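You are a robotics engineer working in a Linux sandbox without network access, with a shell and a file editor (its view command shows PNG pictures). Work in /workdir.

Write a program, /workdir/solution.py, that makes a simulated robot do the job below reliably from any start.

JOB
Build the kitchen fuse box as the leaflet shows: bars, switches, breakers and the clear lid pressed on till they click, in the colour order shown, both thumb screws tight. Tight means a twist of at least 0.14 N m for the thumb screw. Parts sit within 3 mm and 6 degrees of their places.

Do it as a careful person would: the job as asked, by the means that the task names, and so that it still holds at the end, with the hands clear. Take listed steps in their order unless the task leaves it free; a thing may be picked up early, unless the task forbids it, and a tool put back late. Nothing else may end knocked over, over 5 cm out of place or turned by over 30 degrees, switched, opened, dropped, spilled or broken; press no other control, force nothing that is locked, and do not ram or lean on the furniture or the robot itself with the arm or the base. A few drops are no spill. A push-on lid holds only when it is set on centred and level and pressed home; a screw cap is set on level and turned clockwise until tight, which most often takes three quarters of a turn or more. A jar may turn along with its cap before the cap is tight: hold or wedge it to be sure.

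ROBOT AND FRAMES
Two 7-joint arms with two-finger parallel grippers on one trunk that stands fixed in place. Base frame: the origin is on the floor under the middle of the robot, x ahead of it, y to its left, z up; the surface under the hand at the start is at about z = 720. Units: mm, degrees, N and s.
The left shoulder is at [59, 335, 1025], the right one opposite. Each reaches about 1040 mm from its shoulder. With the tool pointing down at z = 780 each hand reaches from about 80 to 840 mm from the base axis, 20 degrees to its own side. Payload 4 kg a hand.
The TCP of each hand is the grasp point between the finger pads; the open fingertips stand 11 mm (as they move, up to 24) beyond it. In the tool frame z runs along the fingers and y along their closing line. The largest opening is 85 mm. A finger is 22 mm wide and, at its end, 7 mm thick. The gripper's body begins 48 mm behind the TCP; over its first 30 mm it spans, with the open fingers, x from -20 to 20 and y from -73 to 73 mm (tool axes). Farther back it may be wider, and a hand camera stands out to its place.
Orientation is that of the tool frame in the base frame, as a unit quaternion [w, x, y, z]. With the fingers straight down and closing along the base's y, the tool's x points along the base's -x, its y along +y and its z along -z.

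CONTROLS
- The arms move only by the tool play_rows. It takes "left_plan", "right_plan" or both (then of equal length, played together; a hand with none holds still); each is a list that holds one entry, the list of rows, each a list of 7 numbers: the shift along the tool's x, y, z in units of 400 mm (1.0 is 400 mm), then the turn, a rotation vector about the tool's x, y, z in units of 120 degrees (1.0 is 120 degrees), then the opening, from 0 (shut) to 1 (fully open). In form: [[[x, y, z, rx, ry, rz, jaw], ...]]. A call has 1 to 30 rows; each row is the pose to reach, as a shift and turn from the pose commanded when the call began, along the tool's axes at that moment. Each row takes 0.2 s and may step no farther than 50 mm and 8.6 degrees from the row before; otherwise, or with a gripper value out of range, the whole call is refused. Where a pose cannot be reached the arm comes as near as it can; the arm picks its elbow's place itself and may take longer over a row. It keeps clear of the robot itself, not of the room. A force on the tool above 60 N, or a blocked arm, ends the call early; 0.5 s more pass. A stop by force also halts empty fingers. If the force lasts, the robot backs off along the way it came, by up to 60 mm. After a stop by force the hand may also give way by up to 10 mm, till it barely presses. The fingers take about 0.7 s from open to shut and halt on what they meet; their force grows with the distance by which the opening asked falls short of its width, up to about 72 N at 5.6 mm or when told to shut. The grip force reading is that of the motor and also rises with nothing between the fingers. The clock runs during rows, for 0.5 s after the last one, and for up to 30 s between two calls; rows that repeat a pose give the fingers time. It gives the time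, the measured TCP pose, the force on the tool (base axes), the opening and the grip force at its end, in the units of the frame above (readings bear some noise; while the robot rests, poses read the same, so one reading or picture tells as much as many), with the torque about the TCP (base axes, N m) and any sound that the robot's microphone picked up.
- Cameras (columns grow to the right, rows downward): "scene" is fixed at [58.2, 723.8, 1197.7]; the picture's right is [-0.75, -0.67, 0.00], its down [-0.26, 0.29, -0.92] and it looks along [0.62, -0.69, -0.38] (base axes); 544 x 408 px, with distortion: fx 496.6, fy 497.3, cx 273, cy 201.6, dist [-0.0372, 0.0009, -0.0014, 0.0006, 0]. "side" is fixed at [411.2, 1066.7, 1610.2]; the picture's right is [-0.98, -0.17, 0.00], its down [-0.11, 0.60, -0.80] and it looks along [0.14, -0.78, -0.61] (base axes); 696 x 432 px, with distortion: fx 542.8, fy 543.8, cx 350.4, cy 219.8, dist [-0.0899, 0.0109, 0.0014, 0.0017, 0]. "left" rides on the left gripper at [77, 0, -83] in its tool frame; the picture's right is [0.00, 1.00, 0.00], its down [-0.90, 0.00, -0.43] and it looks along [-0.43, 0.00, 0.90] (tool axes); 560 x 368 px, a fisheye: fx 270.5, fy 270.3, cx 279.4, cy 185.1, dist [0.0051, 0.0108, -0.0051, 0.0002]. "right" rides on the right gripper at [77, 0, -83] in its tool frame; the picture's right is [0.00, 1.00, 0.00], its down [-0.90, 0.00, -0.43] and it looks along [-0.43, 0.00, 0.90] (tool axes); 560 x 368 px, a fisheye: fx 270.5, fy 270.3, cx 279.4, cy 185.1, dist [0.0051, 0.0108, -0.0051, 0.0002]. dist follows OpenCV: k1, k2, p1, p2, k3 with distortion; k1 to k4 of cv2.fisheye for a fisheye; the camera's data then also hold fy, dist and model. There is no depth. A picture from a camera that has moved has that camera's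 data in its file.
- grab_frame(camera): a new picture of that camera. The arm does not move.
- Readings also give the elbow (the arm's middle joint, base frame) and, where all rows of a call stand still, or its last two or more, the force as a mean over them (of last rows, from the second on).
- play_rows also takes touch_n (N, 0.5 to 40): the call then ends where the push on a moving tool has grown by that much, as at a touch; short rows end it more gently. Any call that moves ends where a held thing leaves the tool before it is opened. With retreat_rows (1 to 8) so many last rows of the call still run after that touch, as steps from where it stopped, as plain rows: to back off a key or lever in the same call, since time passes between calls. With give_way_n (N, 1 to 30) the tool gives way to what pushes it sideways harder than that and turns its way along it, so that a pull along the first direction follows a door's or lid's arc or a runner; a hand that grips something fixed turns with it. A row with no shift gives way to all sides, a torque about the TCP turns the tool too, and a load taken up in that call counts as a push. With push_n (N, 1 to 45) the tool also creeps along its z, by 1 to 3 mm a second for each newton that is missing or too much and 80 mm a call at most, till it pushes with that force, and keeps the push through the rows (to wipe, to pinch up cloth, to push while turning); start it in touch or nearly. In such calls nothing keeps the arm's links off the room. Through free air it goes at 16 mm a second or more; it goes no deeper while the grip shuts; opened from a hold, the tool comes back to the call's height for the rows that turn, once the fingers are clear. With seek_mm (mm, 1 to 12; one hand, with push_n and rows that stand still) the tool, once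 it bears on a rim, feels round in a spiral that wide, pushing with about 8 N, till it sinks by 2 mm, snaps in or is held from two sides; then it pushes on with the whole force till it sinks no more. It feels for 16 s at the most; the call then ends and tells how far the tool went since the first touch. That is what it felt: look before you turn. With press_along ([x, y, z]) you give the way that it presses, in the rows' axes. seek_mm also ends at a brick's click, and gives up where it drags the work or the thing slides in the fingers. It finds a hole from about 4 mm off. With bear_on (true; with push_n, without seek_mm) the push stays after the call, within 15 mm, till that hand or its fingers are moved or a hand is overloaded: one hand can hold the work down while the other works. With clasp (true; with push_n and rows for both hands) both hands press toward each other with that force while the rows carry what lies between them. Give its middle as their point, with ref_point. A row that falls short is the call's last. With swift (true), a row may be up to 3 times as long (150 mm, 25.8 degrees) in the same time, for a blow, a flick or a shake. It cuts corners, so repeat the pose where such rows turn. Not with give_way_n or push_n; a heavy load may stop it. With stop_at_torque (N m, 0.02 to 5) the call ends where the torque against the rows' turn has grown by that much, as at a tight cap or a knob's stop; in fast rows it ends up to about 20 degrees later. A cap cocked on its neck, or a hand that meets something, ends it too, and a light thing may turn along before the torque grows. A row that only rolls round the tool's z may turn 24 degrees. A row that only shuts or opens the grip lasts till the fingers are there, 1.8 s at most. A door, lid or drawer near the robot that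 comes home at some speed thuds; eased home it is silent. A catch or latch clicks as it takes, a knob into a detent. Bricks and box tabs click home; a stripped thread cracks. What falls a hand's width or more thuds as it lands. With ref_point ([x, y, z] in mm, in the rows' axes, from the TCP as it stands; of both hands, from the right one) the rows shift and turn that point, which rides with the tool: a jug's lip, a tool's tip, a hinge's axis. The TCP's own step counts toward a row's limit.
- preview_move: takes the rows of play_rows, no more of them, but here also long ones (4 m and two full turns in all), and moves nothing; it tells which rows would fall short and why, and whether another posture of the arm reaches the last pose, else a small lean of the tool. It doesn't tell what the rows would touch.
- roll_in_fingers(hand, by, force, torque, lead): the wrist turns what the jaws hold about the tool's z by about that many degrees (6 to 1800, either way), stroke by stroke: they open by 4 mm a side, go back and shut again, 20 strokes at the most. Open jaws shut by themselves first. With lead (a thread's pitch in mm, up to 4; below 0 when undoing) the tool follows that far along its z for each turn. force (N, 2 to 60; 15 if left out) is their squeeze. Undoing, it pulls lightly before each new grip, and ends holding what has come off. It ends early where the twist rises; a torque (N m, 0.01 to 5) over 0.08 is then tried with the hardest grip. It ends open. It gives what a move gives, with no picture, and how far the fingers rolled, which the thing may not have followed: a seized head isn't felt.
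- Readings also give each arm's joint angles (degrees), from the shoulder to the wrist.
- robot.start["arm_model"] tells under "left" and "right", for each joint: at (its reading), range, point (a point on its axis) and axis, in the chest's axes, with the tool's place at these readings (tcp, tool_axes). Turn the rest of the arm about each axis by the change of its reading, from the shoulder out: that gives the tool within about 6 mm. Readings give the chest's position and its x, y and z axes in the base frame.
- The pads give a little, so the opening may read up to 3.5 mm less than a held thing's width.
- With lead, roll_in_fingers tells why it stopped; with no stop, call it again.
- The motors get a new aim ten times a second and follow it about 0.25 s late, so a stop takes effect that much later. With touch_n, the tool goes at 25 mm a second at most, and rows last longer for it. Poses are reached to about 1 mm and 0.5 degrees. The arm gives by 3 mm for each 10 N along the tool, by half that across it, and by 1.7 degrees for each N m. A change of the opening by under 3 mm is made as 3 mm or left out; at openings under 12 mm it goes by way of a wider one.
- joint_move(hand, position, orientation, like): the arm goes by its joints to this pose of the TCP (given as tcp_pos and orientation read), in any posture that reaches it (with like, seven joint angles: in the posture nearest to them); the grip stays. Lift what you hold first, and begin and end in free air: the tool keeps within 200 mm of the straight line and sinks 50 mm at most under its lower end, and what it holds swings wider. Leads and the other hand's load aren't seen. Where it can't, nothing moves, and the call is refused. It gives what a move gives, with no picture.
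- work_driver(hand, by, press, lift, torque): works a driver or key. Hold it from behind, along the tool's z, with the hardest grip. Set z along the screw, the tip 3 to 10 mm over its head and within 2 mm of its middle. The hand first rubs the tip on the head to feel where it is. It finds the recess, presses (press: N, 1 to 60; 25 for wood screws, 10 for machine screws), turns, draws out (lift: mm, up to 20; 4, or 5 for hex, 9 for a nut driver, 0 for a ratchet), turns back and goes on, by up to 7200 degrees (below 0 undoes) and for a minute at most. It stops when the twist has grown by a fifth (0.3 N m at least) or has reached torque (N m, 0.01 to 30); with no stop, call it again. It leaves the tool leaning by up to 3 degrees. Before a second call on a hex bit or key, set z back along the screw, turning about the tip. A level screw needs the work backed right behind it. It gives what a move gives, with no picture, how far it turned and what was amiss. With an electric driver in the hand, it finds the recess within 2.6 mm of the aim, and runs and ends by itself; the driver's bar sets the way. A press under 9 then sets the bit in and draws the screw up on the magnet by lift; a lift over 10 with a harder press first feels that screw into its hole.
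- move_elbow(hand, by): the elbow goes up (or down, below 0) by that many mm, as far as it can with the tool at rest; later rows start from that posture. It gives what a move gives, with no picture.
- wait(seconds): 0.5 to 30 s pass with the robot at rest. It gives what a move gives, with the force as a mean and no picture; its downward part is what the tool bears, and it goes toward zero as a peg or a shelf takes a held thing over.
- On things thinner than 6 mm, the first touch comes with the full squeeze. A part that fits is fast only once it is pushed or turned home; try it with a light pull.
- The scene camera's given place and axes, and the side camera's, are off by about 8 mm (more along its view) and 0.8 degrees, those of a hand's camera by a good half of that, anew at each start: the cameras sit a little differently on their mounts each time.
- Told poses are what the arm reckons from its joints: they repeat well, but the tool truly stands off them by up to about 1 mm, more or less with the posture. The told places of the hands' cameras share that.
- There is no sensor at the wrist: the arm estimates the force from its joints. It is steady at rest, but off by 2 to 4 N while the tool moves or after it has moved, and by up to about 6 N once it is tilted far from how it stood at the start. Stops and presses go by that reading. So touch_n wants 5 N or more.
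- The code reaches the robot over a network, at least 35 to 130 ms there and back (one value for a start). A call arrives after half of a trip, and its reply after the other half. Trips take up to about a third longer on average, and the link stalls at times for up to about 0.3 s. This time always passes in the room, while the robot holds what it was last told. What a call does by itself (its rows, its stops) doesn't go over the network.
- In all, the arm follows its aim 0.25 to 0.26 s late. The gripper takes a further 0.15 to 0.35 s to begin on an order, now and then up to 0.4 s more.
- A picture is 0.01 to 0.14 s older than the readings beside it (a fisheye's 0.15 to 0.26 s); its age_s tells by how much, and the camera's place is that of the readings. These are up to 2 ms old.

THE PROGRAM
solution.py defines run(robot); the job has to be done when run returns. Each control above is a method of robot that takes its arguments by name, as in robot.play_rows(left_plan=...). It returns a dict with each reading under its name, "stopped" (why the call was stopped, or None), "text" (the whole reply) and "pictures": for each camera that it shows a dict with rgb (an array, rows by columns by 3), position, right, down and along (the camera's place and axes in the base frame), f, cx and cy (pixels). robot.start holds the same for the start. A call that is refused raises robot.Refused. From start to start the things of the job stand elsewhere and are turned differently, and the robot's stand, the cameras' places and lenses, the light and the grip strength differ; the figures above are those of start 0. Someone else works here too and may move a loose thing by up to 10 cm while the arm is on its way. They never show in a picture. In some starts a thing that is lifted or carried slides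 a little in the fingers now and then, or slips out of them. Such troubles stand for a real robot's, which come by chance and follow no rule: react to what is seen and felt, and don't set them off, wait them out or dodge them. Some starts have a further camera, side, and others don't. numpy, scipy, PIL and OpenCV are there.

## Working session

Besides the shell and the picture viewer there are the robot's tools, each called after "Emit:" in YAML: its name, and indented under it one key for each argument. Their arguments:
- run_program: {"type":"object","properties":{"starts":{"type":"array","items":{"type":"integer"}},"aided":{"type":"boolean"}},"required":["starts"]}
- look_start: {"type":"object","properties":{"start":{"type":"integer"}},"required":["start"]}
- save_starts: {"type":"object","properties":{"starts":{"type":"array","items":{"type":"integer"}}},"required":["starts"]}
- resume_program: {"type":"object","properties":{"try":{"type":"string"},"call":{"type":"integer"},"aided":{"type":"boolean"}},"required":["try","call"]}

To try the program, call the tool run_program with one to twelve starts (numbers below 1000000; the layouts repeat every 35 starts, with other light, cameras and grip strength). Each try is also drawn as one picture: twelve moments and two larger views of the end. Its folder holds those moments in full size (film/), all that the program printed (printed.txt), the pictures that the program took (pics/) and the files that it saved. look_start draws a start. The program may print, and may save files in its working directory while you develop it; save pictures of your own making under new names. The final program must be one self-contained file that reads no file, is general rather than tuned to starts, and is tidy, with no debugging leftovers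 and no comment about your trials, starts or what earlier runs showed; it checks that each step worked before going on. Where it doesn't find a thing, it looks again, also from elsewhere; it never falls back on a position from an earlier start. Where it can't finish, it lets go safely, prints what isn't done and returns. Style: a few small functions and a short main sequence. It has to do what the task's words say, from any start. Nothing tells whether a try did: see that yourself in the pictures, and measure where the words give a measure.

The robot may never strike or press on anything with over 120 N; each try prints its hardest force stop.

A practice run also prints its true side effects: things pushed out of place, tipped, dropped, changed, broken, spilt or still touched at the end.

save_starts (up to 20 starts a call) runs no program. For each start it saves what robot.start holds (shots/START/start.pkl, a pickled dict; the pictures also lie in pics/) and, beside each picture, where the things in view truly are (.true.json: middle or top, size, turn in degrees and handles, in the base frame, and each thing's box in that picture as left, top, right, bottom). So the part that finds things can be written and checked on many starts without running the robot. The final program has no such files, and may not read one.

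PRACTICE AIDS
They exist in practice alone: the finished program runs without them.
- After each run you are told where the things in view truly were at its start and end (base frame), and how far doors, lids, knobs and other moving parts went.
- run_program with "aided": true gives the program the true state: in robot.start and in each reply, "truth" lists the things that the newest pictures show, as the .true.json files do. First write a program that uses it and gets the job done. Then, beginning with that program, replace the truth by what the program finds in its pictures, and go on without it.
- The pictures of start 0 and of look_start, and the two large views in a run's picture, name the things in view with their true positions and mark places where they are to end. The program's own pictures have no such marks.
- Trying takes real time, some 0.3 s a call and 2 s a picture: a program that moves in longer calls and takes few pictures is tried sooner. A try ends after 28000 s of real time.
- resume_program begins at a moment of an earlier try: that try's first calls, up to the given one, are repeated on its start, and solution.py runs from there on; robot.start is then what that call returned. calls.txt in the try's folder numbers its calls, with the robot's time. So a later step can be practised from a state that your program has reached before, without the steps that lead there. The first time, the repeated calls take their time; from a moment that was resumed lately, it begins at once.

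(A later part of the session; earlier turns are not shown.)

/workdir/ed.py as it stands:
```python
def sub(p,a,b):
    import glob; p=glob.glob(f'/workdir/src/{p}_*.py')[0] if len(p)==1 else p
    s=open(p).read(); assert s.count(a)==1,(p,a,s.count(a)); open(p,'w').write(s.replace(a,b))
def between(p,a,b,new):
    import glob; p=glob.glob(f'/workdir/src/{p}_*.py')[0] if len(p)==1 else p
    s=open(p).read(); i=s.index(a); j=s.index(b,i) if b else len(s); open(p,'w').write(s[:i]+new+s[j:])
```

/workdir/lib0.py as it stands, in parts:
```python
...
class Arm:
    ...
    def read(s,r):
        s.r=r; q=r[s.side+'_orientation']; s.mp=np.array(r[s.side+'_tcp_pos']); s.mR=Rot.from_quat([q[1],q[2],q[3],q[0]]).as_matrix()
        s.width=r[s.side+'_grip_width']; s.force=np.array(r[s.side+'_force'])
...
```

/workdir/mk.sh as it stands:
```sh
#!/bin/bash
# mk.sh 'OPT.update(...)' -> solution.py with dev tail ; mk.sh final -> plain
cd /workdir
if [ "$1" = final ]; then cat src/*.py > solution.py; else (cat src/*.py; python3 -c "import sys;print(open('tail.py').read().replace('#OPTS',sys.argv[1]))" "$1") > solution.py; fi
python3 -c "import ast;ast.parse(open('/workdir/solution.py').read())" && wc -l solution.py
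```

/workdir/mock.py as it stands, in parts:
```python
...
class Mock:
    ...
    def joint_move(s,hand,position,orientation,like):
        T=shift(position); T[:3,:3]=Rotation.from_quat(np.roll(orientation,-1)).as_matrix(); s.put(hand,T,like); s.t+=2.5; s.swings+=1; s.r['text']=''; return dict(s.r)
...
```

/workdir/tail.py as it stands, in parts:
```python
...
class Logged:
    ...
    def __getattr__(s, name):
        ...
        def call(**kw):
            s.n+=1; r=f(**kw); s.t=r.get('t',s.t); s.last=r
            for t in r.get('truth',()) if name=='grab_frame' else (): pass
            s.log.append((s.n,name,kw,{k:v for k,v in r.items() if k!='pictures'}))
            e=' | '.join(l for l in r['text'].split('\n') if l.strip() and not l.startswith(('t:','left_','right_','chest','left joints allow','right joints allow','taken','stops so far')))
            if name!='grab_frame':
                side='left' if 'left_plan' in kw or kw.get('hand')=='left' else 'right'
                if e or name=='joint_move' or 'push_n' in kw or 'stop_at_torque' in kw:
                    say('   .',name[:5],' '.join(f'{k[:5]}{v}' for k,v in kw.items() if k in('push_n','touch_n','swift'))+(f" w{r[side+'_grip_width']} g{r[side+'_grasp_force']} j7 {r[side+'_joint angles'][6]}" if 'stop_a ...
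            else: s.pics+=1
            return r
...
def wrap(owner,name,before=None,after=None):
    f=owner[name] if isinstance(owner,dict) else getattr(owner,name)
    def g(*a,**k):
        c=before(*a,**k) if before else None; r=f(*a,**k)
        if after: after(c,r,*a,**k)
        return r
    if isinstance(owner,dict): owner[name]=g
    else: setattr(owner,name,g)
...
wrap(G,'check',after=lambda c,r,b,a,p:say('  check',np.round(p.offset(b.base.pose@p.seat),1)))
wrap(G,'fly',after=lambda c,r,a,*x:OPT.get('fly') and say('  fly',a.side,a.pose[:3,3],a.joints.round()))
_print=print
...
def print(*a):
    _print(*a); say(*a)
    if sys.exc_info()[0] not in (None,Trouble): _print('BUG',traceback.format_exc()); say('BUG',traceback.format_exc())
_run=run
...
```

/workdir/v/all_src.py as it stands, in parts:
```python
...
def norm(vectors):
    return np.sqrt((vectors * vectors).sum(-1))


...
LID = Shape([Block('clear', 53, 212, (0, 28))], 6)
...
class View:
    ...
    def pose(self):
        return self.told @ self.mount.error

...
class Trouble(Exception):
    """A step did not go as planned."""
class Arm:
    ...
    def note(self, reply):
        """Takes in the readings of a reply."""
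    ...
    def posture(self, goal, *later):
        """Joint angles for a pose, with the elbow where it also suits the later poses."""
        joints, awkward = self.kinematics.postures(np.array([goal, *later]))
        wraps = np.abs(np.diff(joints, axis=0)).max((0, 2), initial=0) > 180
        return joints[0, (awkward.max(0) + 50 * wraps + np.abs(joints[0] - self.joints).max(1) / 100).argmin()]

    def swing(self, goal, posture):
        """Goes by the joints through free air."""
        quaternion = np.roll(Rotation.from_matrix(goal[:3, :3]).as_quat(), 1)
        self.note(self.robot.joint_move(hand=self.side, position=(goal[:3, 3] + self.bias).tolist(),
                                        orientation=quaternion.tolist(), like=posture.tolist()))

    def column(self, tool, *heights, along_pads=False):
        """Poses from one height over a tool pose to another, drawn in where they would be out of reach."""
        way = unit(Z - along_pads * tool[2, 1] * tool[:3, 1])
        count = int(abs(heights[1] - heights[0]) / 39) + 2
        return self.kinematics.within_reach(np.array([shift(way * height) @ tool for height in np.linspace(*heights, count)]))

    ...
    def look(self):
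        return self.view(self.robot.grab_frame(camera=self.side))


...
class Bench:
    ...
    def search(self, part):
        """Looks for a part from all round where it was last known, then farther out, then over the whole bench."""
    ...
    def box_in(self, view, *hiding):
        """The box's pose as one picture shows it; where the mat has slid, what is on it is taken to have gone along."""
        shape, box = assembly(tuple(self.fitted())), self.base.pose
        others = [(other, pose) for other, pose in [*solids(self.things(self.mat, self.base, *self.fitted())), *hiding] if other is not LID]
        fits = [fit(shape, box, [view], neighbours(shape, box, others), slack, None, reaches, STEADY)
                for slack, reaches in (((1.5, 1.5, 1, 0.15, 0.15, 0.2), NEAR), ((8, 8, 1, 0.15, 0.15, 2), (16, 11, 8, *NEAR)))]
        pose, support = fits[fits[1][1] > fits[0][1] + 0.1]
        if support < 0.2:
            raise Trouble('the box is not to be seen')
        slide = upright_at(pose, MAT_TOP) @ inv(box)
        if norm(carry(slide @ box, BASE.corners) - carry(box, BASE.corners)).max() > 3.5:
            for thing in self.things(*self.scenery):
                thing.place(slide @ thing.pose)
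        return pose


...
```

View /workdir/v/a.png

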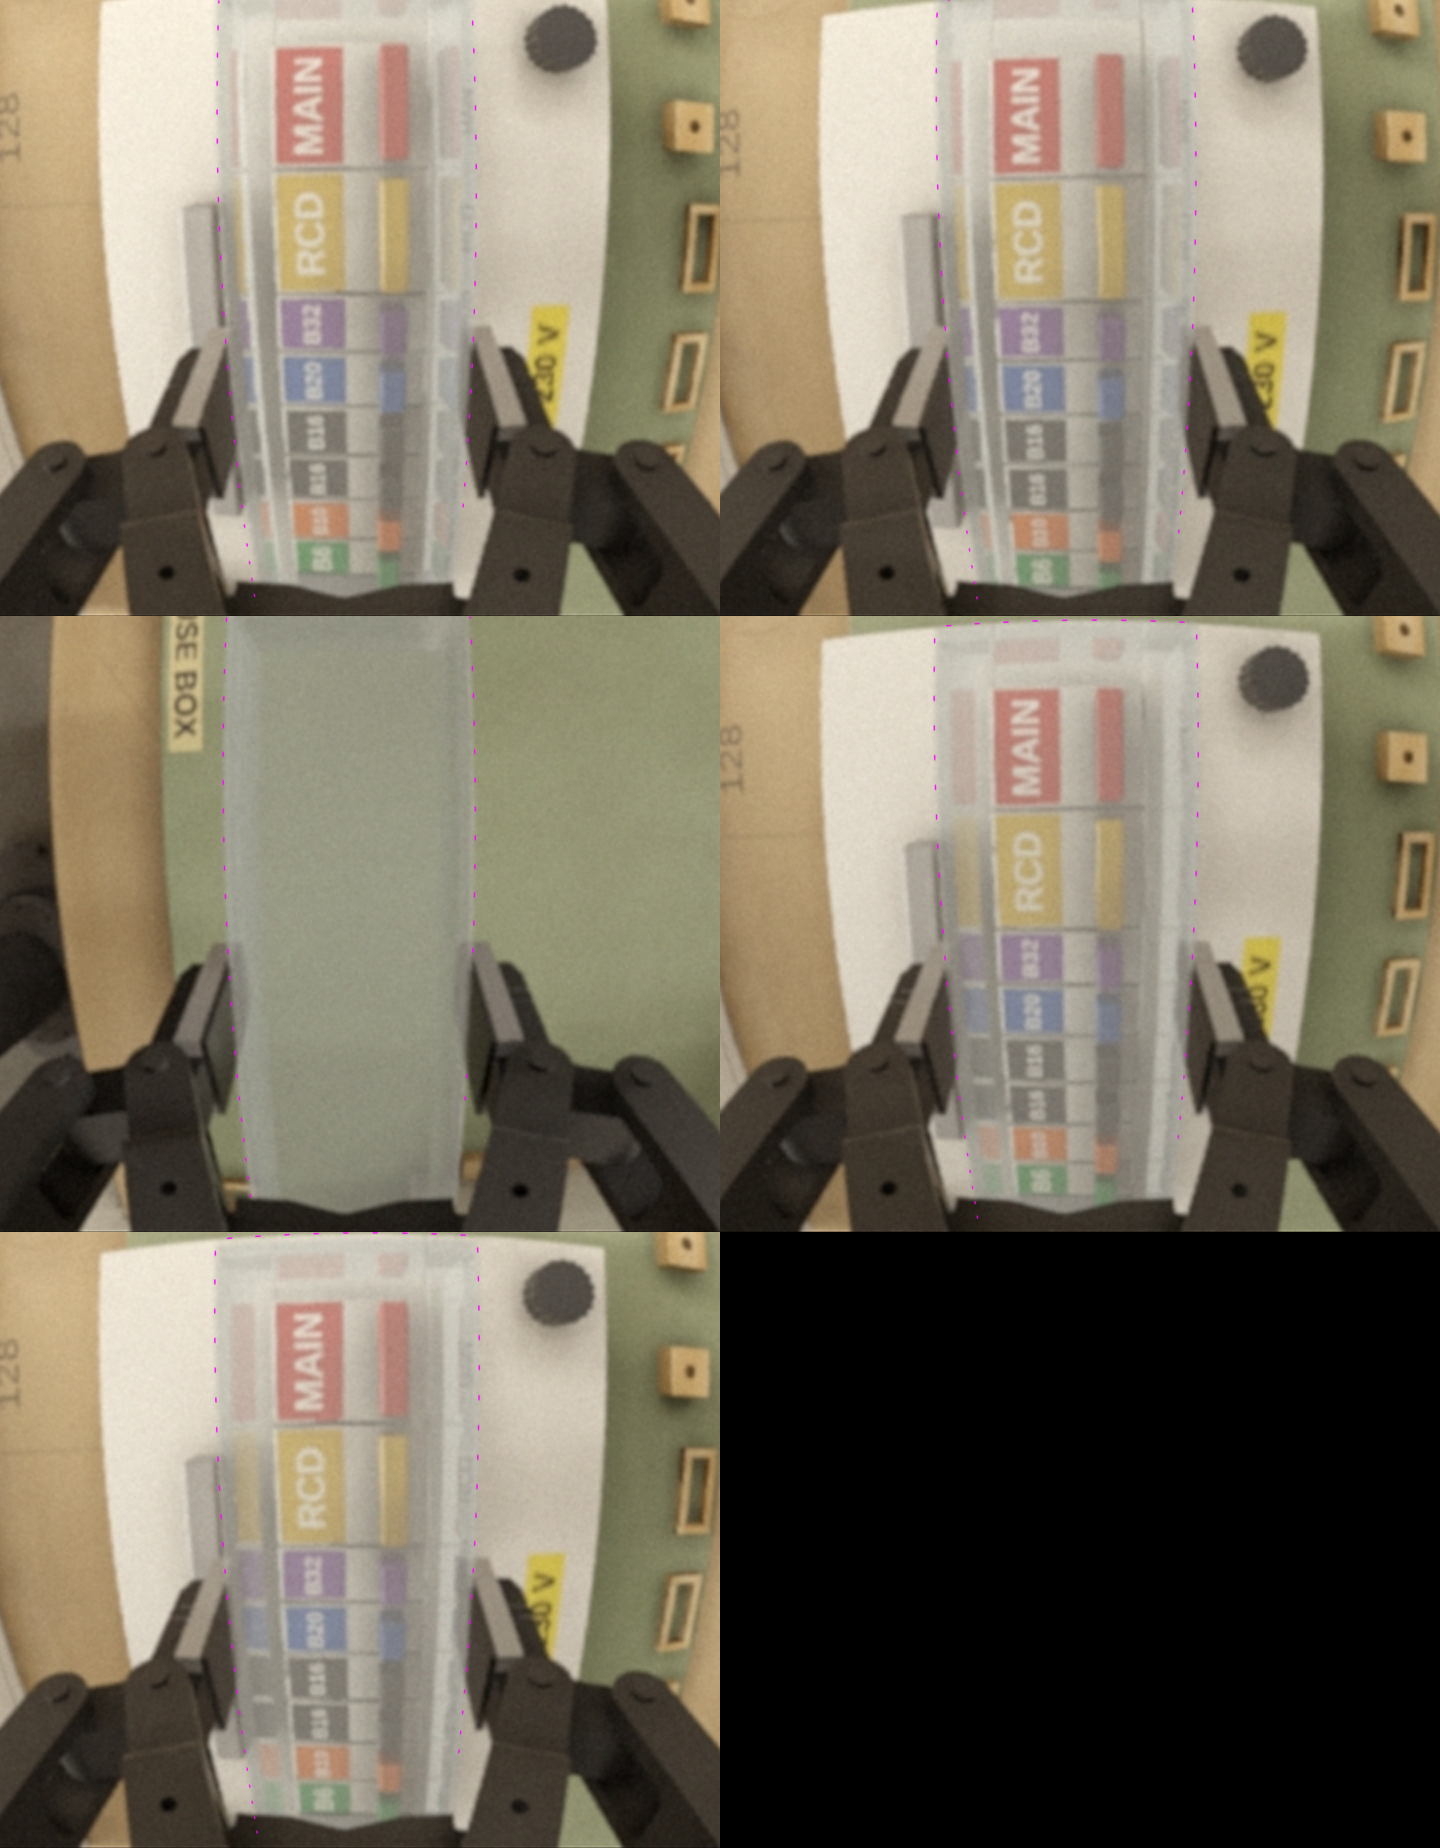

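```bash
cd /workdir && cat > marks.py <<'EOF'
import re,sys,glob,numpy as np
for pat in sys.argv[1:]:
  for f in sorted(glob.glob(f'runs/{pat}/dev.txt')):
    box=[];sight=[];found=[];chk=[];cur='';cal=''; L=open(f).read().split('\n')
    for i,l in enumerate(L):
        if m:=re.search(r'HOP ([a-z ]+) \[',l): cur=m[1]
        if m:=re.search(r'calibrated \[.*?\] ([\d.]+)',l): cal=m[1]
        if m:=re.search(r'  box \[.*\] \[(.*)\]',l): box.append((max(eval(m[1]+',')),cur))
        if m:=re.search(r'sight ([a-z ]+) \[.*?\] \[(.*?)\]',l):
            v=eval(m[2]+','); (chk if len(v)==3 else sight).append((max(v),m[1]))
        if m:=re.search(r'^      ([a-z ]+) \[.* ([\d.]+)$',l): found.append((float(m[2]),m[1]))
    s=lambda a:' '.join(f'{v:.2f}{n[:7]}' for v,n in sorted(a)[:3])
    print(f.split('/')[1],'cal',cal,'| box',s(box),'| sight',s(sight),'| check',s(chk),'| found',s(found))
EOF
python3 marks.py '025*' '022*' '021*' '020*'
```

```text
025_start113 cal 0.63 | box 0.47green b 0.48clear l 0.48clear l | sight 0.40thumb s 0.45thumb s 0.46cover | check 0.67cover 0.73busbar 0.85grommet | found 0.41thumb s 0.43thumb s 0.47thumb s
025_start128 cal 0.63 | box 0.44clear l 0.48clear l 0.49thumb s | sight 0.45cover 0.47thumb s 0.50blue ba | check 0.68cover 0.77grommet 0.78busbar | found 0.49cover 0.54thumb s 0.55busbar
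025_start137 cal 0.53 | box 0.28clear l 0.28thumb s 0.29clear l | sight 0.42cover 0.44thumb s 0.47thumb s | check 0.57cover 0.70grommet 0.73grommet | found 0.42cover 0.42thumb s 0.44cover
025_start138 cal 0.64 | box 0.47thumb s 0.48clear l 0.48clear l | sight 0.38thumb s 0.46cover 0.48busbar | check 0.67busbar 0.70cover 0.75grommet | found 0.46busbar 0.51clear l 0.51cover
022_start55 cal 0.58 | box 0.41clear l 0.43clear l 0.44black b | sight 0.46blue ba 0.47thumb s 0.51blank m | check 0.70thumb s 0.71busbar 0.75grommet | found 0.42thumb s 0.47cover 0.50thumb s
022_start57 cal 0.61 | box 0.43clear l 0.44clear l 0.45thumb s | sight 0.28cover 0.45cover 0.57green b | check 0.66cover 0.71grommet 0.78busbar | found 0.43thumb s 0.44thumb s 0.53clear l
021_start37 cal 0.6 | box 0.38thumb s 0.44blank m 0.44clear l | sight 0.34thumb s 0.36grommet 0.44green b | check 0.65cover 0.71busbar 0.79grommet | found 0.49cover 0.49thumb s 0.54clear l
021_start39 cal 0.6 | box 0.45clear l 0.45clear l 0.45thumb s | sight 0.44cover 0.52green b 0.54thumb s | check 0.70cover 0.77grommet 0.81busbar | found 0.46clear l 0.49cover 0.52thumb s
020_start38 cal  | box 0.49 | sight  | check  | found 
```

```bash
cd /workdir && cat > blur.py <<'EOF'
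import glob,cv2,numpy as np,re,sys
seen={}
for f in glob.glob('runs/*/pics/000_left.png')+glob.glob('shots/*/pics/000_left.png'):
    s=int(re.search(r'(?:start|shots/)(\d+)/',f)[1]); 
    if 'runs' in f and s in seen: continue
    seen[s]=f
rows=[]
for s,f in seen.items():
    for side in('left','right'):
        im=cv2.imread(f.replace('left',side))
        if im is None: continue
        g=im.astype(np.float32).mean(-1)
        gr=lambda sg:np.hypot(*np.gradient(cv2.GaussianBlur(g,(0,0),sg)))
        a,b=gr(.6)[200:360,60:500],gr(2.)[200:360,60:500]
        m=(b>np.percentile(b,90))&(a>=cv2.dilate(a,np.ones((3,3)))*.9)
        r=np.median(a[m]/b[m]); k=(4-r*r*.36)/(r*r-1)
        hp=g-cv2.GaussianBlur(g,(0,0),1.2); flat=(gr(2.)<.6)&(g>60)
        rows.append((np.sqrt(max(k,0)),s,side,hp[flat].std(),np.percentile(g,95)))
rows.sort(reverse=True); print(len(rows))
print('blur ',' '.join(f'{s}{d[0]}:{k:.2f}' for k,s,d,n,l in rows[:16]),'... median',np.median([r[0] for r in rows]).round(2),'min',rows[-1][0])
print('noise',' '.join(f'{s}{d[0]}:{n:.2f}' for k,s,d,n,l in sorted(rows,key=lambda r:-r[3])[:10]),'median',np.median([r[3] for r in rows]))
print('dark ',' '.join(f'{s}{d[0]}:{l:.0f}' for k,s,d,n,l in sorted(rows,key=lambda r:r[4])[:10]),'median',np.median([r[4] for r in rows]))
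print('light',' '.join(f'{s}{d[0]}:{l:.0f}' for k,s,d,n,l in sorted(rows,key=lambda r:-r[4])[:10]))
print([f'{s}{d[0]}:{k:.2f}/{n:.1f}/{l:.0f}' for k,s,d,n,l in rows if s in map(int,sys.argv[1:])])
EOF
python3 blur.py 137 113 128 138 55 57
```

```text
120
blur  137l:1.26 29l:1.24 19r:1.20 34r:1.14 23l:1.14 33r:1.13 35l:1.12 9r:1.11 88r:1.09 26l:1.05 31r:1.04 32l:1.04 31l:1.03 24r:1.03 30r:1.01 70l:1.01 ... median 0.81 min 0.5946897
noise 81r:2.39 90l:2.33 113l:2.31 6r:2.26 58l:2.25 138r:2.25 19l:2.22 128r:2.17 9l:2.15 102l:2.11 median 1.5091065
dark  18r:130 3r:137 74r:140 38r:141 10l:147 12r:150 10r:152 103r:157 17r:158 7l:158 median 182.83334
light 20l:245 88l:245 1r:241 90l:217 21l:214 16l:209 27l:209 31l:208 137r:207 34l:206
['137l:1.26/1.5/206', '55l:0.85/1.8/202', '128l:0.82/1.6/199', '55r:0.80/1.5/195', '57l:0.80/1.2/193', '138r:0.77/2.3/164', '113l:0.74/2.3/191', '137r:0.73/1.8/207', '138l:0.71/2.0/178', '57r:0.69/1.8/184', '128r:0.63/2.2/178', '113r:0.62/1.2/160']
```

```bash
cd /workdir && cat > e3.py <<'EOF'
exec(open('ed.py').read())
between('e',"    def swing(","    def column(",'''    def swing(self, goal, posture):
        """Goes by the joints through free air; where the robot finds no way, the elbow is raised first."""
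        quaternion = np.roll(Rotation.from_matrix(goal[:3, :3]).as_quat(), 1)
        order = dict(hand=self.side, position=(goal[:3, 3] + self.bias).tolist(), orientation=quaternion.tolist(), like=posture.tolist())
        try:
            self.note(self.robot.joint_move(**order))
        except self.robot.Refused:
            self.note(self.robot.move_elbow(hand=self.side, by=150))
            self.note(self.robot.joint_move(**order))

''')
sub('j',"if support < 0.2:\n            raise Trouble('the box is not to be seen')","if support < 0.15:\n            raise Trouble('the box is not to be seen')")
EOF
python3 e3.py && cat > solution.py <<'EOF'
import numpy as np
def run(robot):
    r=robot.wait(seconds=.5)
    show=lambda r:print(r['t'],r['left_tcp_pos'],np.round(r['left_joint angles']),r['left_elbow'],r['text'].split('\n')[0][:150])
    show(r)
    o=dict(hand='left',position=r['left_tcp_pos'],orientation=r['left_orientation'],like=[67,66,0,77,87,53,-136])
    for k in range(3):
        try:
            show(robot.joint_move(**o)); break
        except robot.Refused as e:
            print('refused',e)
            show(robot.move_elbow(hand='left',by=150))
EOF
```

```text
(no output)
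```

Emit:
resume_program:
  try: "025_start137"
  call: 269

```text
start 137: the program ran to its end; ended at 526 s after 2 calls; force stops 0; side effects: fusebox neutral is still touched; picture: runs/026_start137/film.png
truly, at the start (base frame, mm): cable grommet middle [540.0, 110.0, 746.0], turned -90.0 degrees; cable grommet middle [540.0, 46.0, 746.0], turned -90.0 degrees; cable grommet middle [546.0, 160.0, 746.0], turned 49.0 degrees; busbar middle [592.0, 30.0, 743.0], turned -90.0 degrees; fuse box cover middle [707.0, 293.0, 749.0], turned -90.0 degrees; blue neutral bar middle [525.0, -140.0, 739.0], turned -85.0 degrees; green earth bar middle [531.0, -287.0, 739.0], turned -137.0 degrees; main switch middle [755.0, -175.0, 770.0], turned -90.0 degrees; earth leakage switch middle [653.0, -300.0, 770.0], turned -90.0 degrees; purple breaker middle [755.0, -365.0, 770.0], turned -90.0 degrees; blue breaker middle [653.0, -165.0, 770.0], turned -90.0 degrees; black breaker middle [755.0, -275.0, 770.0], turned -90.0 degrees; black breaker middle [653.0, -235.0, 770.0], turned -90.0 degrees; orange breaker middle [653.0, -365.0, 770.0], turned -90.0 degrees; green breaker middle [755.0, -230.0, 770.0], turned -90.0 degrees; blank module middle [820.0, -323.0, 738.0], turned 0.0 degrees
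truly, at the end (base frame, mm): cable grommet middle [791.0, 10.0, 757.0], turned -90.0 degrees; cable grommet middle [791.0, 64.0, 757.0], turned -90.0 degrees; cable grommet middle [791.0, -45.0, 757.0], turned -90.0 degrees; busbar middle [592.0, 30.0, 743.0], turned -90.0 degrees; fuse box cover middle [707.0, 293.0, 749.0], turned -90.0 degrees; blue neutral bar middle [570.0, -201.0, 876.0], turned 90.0 degrees; green earth bar middle [531.0, -287.0, 739.0], turned -137.0 degrees; main switch middle [755.0, -175.0, 770.0], turned -90.0 degrees; earth leakage switch middle [653.0, -300.0, 770.0], turned -90.0 degrees; purple breaker middle [755.0, -365.0, 770.0], turned -90.0 degrees; blue breaker middle [653.0, -165.0, 770.0], turned -90.0 degrees; black breaker middle [755.0, -275.0, 770.0], turned -90.0 degrees; black breaker middle [653.0, -235.0, 770.0], turned -90.0 degrees; orange breaker middle [653.0, -365.0, 770.0], turned -90.0 degrees; green breaker middle [755.0, -230.0, 770.0], turned -90.0 degrees; blank module middle [820.0, -323.0, 738.0], turned 0.0 degrees
520.0 [552.3, -200.4, 890.6] [ 96.  70.  63.  79.   1.  26. -77.] [24.8, -65.9, 1161.9] t: 520.0
525.6 [552.4, -200.1, 889.8] [  62.   56.   -9.   78.   87.   59. -125.] [228.1, 22.1, 1258.2] t: 525.6
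```

```bash
cd /workdir && wc -l solution.py && grep -n "def swing" -A11 src/e_arm.py && grep -n "support < 0.15" src/j_world.py; sed -n '266,276p' runs/025_start137/calls.txt | cut -c1-260; grep -n -i "refus" runs/025_start137/calls.txt | cut -c1-260
```

```text
12 solution.py
72:    def swing(self, goal, posture):
73-        """Goes by the joints through free air; where the robot finds no way, the elbow is raised first."""
74-        quaternion = np.roll(Rotation.from_matrix(goal[:3, :3]).as_quat(), 1)
75-        order = dict(hand=self.side, position=(goal[:3, 3] + self.bias).tolist(), orientation=quaternion.tolist(), like=posture.tolist())
76-        try:
77-            self.note(self.robot.joint_move(**order))
78-        except self.robot.Refused:
79-            self.note(self.robot.move_elbow(hand=self.side, by=150))
80-            self.note(self.robot.joint_move(**order))
81-
82-    def column(self, tool, *heights, along_pads=False):
83-        """Poses from one height over a tool pose to another, drawn in where they would be out of reach."""
206:        if support < 0.15:
266 510.1 s play_rows
267 511.3 s play_rows
268 517.9 s play_rows
269 518.9 s play_rows
270 523.1 s play_rows
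271 524.1 s play_rows
272 527.4 s play_rows
273 528.4 s play_rows
274 533.9 s joint_move
275 535.5 s play_rows
276 535.6 s grab_frame
```

```bash
cd /workdir && cat > solution.py <<'EOF'
import numpy as np
def run(robot):
    r=robot.wait(seconds=.5)
    show=lambda r:print(r['t'],r['left_tcp_pos'],np.round(r['left_joint angles']),r['left_elbow'],r['left_grip_width'],r.get('stopped'),[l for l in r['text'].split('\n') if not l.startswith(('t:','left_','right_','chest'))])
    show(r)
    o=dict(hand='left',position=r['left_tcp_pos'],orientation=r['left_orientation'],like=[67,66,0,77,87,53,-136])
    show(robot.move_elbow(hand='left',by=150))
    try: show(robot.joint_move(**o))
    except robot.Refused as e: print('refused',e)
    try: show(robot.move_elbow(hand='left',by=150))
    except robot.Refused as e: print('refused',e)
EOF
```

```text
(no output)
```

Emit:
resume_program:
  try: "025_start137"
  call: 269

```text
start 137: the program ran to its end; ended at 526 s after 4 calls; force stops 0; side effects: fusebox neutral is still touched; picture: runs/027_start137/film.png
truly, at the start (base frame, mm): cable grommet middle [540.0, 110.0, 746.0], turned -90.0 degrees; cable grommet middle [540.0, 46.0, 746.0], turned -90.0 degrees; cable grommet middle [546.0, 160.0, 746.0], turned 49.0 degrees; busbar middle [592.0, 30.0, 743.0], turned -90.0 degrees; fuse box cover middle [707.0, 293.0, 749.0], turned -90.0 degrees; blue neutral bar middle [525.0, -140.0, 739.0], turned -85.0 degrees; green earth bar middle [531.0, -287.0, 739.0], turned -137.0 degrees; main switch middle [755.0, -175.0, 770.0], turned -90.0 degrees; earth leakage switch middle [653.0, -300.0, 770.0], turned -90.0 degrees; purple breaker middle [755.0, -365.0, 770.0], turned -90.0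 degrees; blue breaker middle [653.0, -165.0, 770.0], turned -90.0 degrees; black breaker middle [755.0, -275.0, 770.0], turned -90.0 degrees; black breaker middle [653.0, -235.0, 770.0], turned -90.0 degrees; orange breaker middle [653.0, -365.0, 770.0], turned -90.0 degrees; green breaker middle [755.0, -230.0, 770.0], turned -90.0 degrees; blank module middle [820.0, -323.0, 738.0], turned 0.0 degrees
truly, at the end (base frame, mm): cable grommet middle [791.0, 10.0, 757.0], turned -90.0 degrees; cable grommet middle [791.0, 64.0, 757.0], turned -90.0 degrees; cable grommet middle [791.0, -45.0, 757.0], turned -90.0 degrees; busbar middle [592.0, 30.0, 743.0], turned -90.0 degrees; fuse box cover middle [707.0, 293.0, 749.0], turned -90.0 degrees; blue neutral bar middle [569.0, -201.0, 876.0], turned 90.0 degrees; green earth bar middle [531.0, -287.0, 739.0], turned -137.0 degrees; main switch middle [755.0, -175.0, 770.0], turned -90.0 degrees; earth leakage switch middle [653.0, -300.0, 770.0], turned -90.0 degrees; purple breaker middle [755.0, -365.0, 770.0], turned -90.0 degrees; blue breaker middle [653.0, -165.0, 770.0], turned -90.0 degrees; black breaker middle [755.0, -275.0, 770.0], turned -90.0 degrees; black breaker middle [653.0, -235.0, 770.0], turned -90.0 degrees; orange breaker middle [653.0, -365.0, 770.0], turned -90.0 degrees; green breaker middle [755.0, -230.0, 770.0], turned -90.0 degrees; blank module middle [820.0, -323.0, 738.0], turned 0.0 degrees
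520.0 [552.3, -200.4, 890.6] [ 96.  70.  63.  79.   1.  26. -77.] [24.8, -65.9, 1161.9] 56.2 None []
523.5 [552.6, -200.6, 890.9] [  74.   56.   12.   78.   72.   47. -122.] [165.1, -4.0, 1258.0] 56.2 None ['left hand out of reach, approached as far as the arm can: row 1']
525.4 [552.6, -200.2, 890.3] [  62.   56.   -9.   77.   86.   60. -125.] [228.0, 22.0, 1258.0] 56.2 None []
526.3 [552.4, -200.3, 890.3] [  62.   56.   -9.   77.   86.   60. -125.] [226.9, 22.0, 1257.9] 56.2 None ['left hand out of reach, approached as far as the arm can: row 1']
```

```bash
cd /workdir && python3 - <<'EOF'
t=open('tail.py').read()
t=t.replace("wrap(G,'fly',","wrap(G,'fit_part',after=lambda c,r,b,p:p.shape is LID and min(b.arms,key=lambda a:norm(a.pose[:3,3]-p.middle)).look())\nwrap(G,'fly',")
t=t.replace("if sys.exc_info()[0] not in (None,Trouble):","if sys.exc_info()[0] not in (None,Trouble,R.Refused):")
t=t.replace("s.n+=1; r=f(**kw);","r=f(**kw); s.n+=1;")
open('tail.py','w').write(t)
EOF
cat > ends.py <<'EOF'
import sys,glob,cv2,numpy as np
ims=[]
for r in sys.argv[1:]:
    for d in sorted(glob.glob(f'runs/{r}')):
        im=cv2.imread(sorted(glob.glob(d+'/pics/*.png'),key=lambda f:int(f.split('/')[-1].split('_')[0]))[-1])[:,70:490].copy()
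        cv2.putText(im,d.split('/')[-1],(4,16),0,.6,(0,255,255),2); ims.append(im)
while len(ims)%4: ims.append(ims[0]*0)
cv2.imwrite('v/a.png',np.vstack([np.hstack(ims[i:i+4]) for i in range(0,len(ims),4)]))
EOF
./mk.sh "pass" && OMP_NUM_THREADS=1 timeout 500 python3 mock.py 4 2>&1 | tail -2
```

```text
1844 solution.py
The fuse box is built.
4 sim 1518 calls 813 pics 121 swings 37 cpu 90
```

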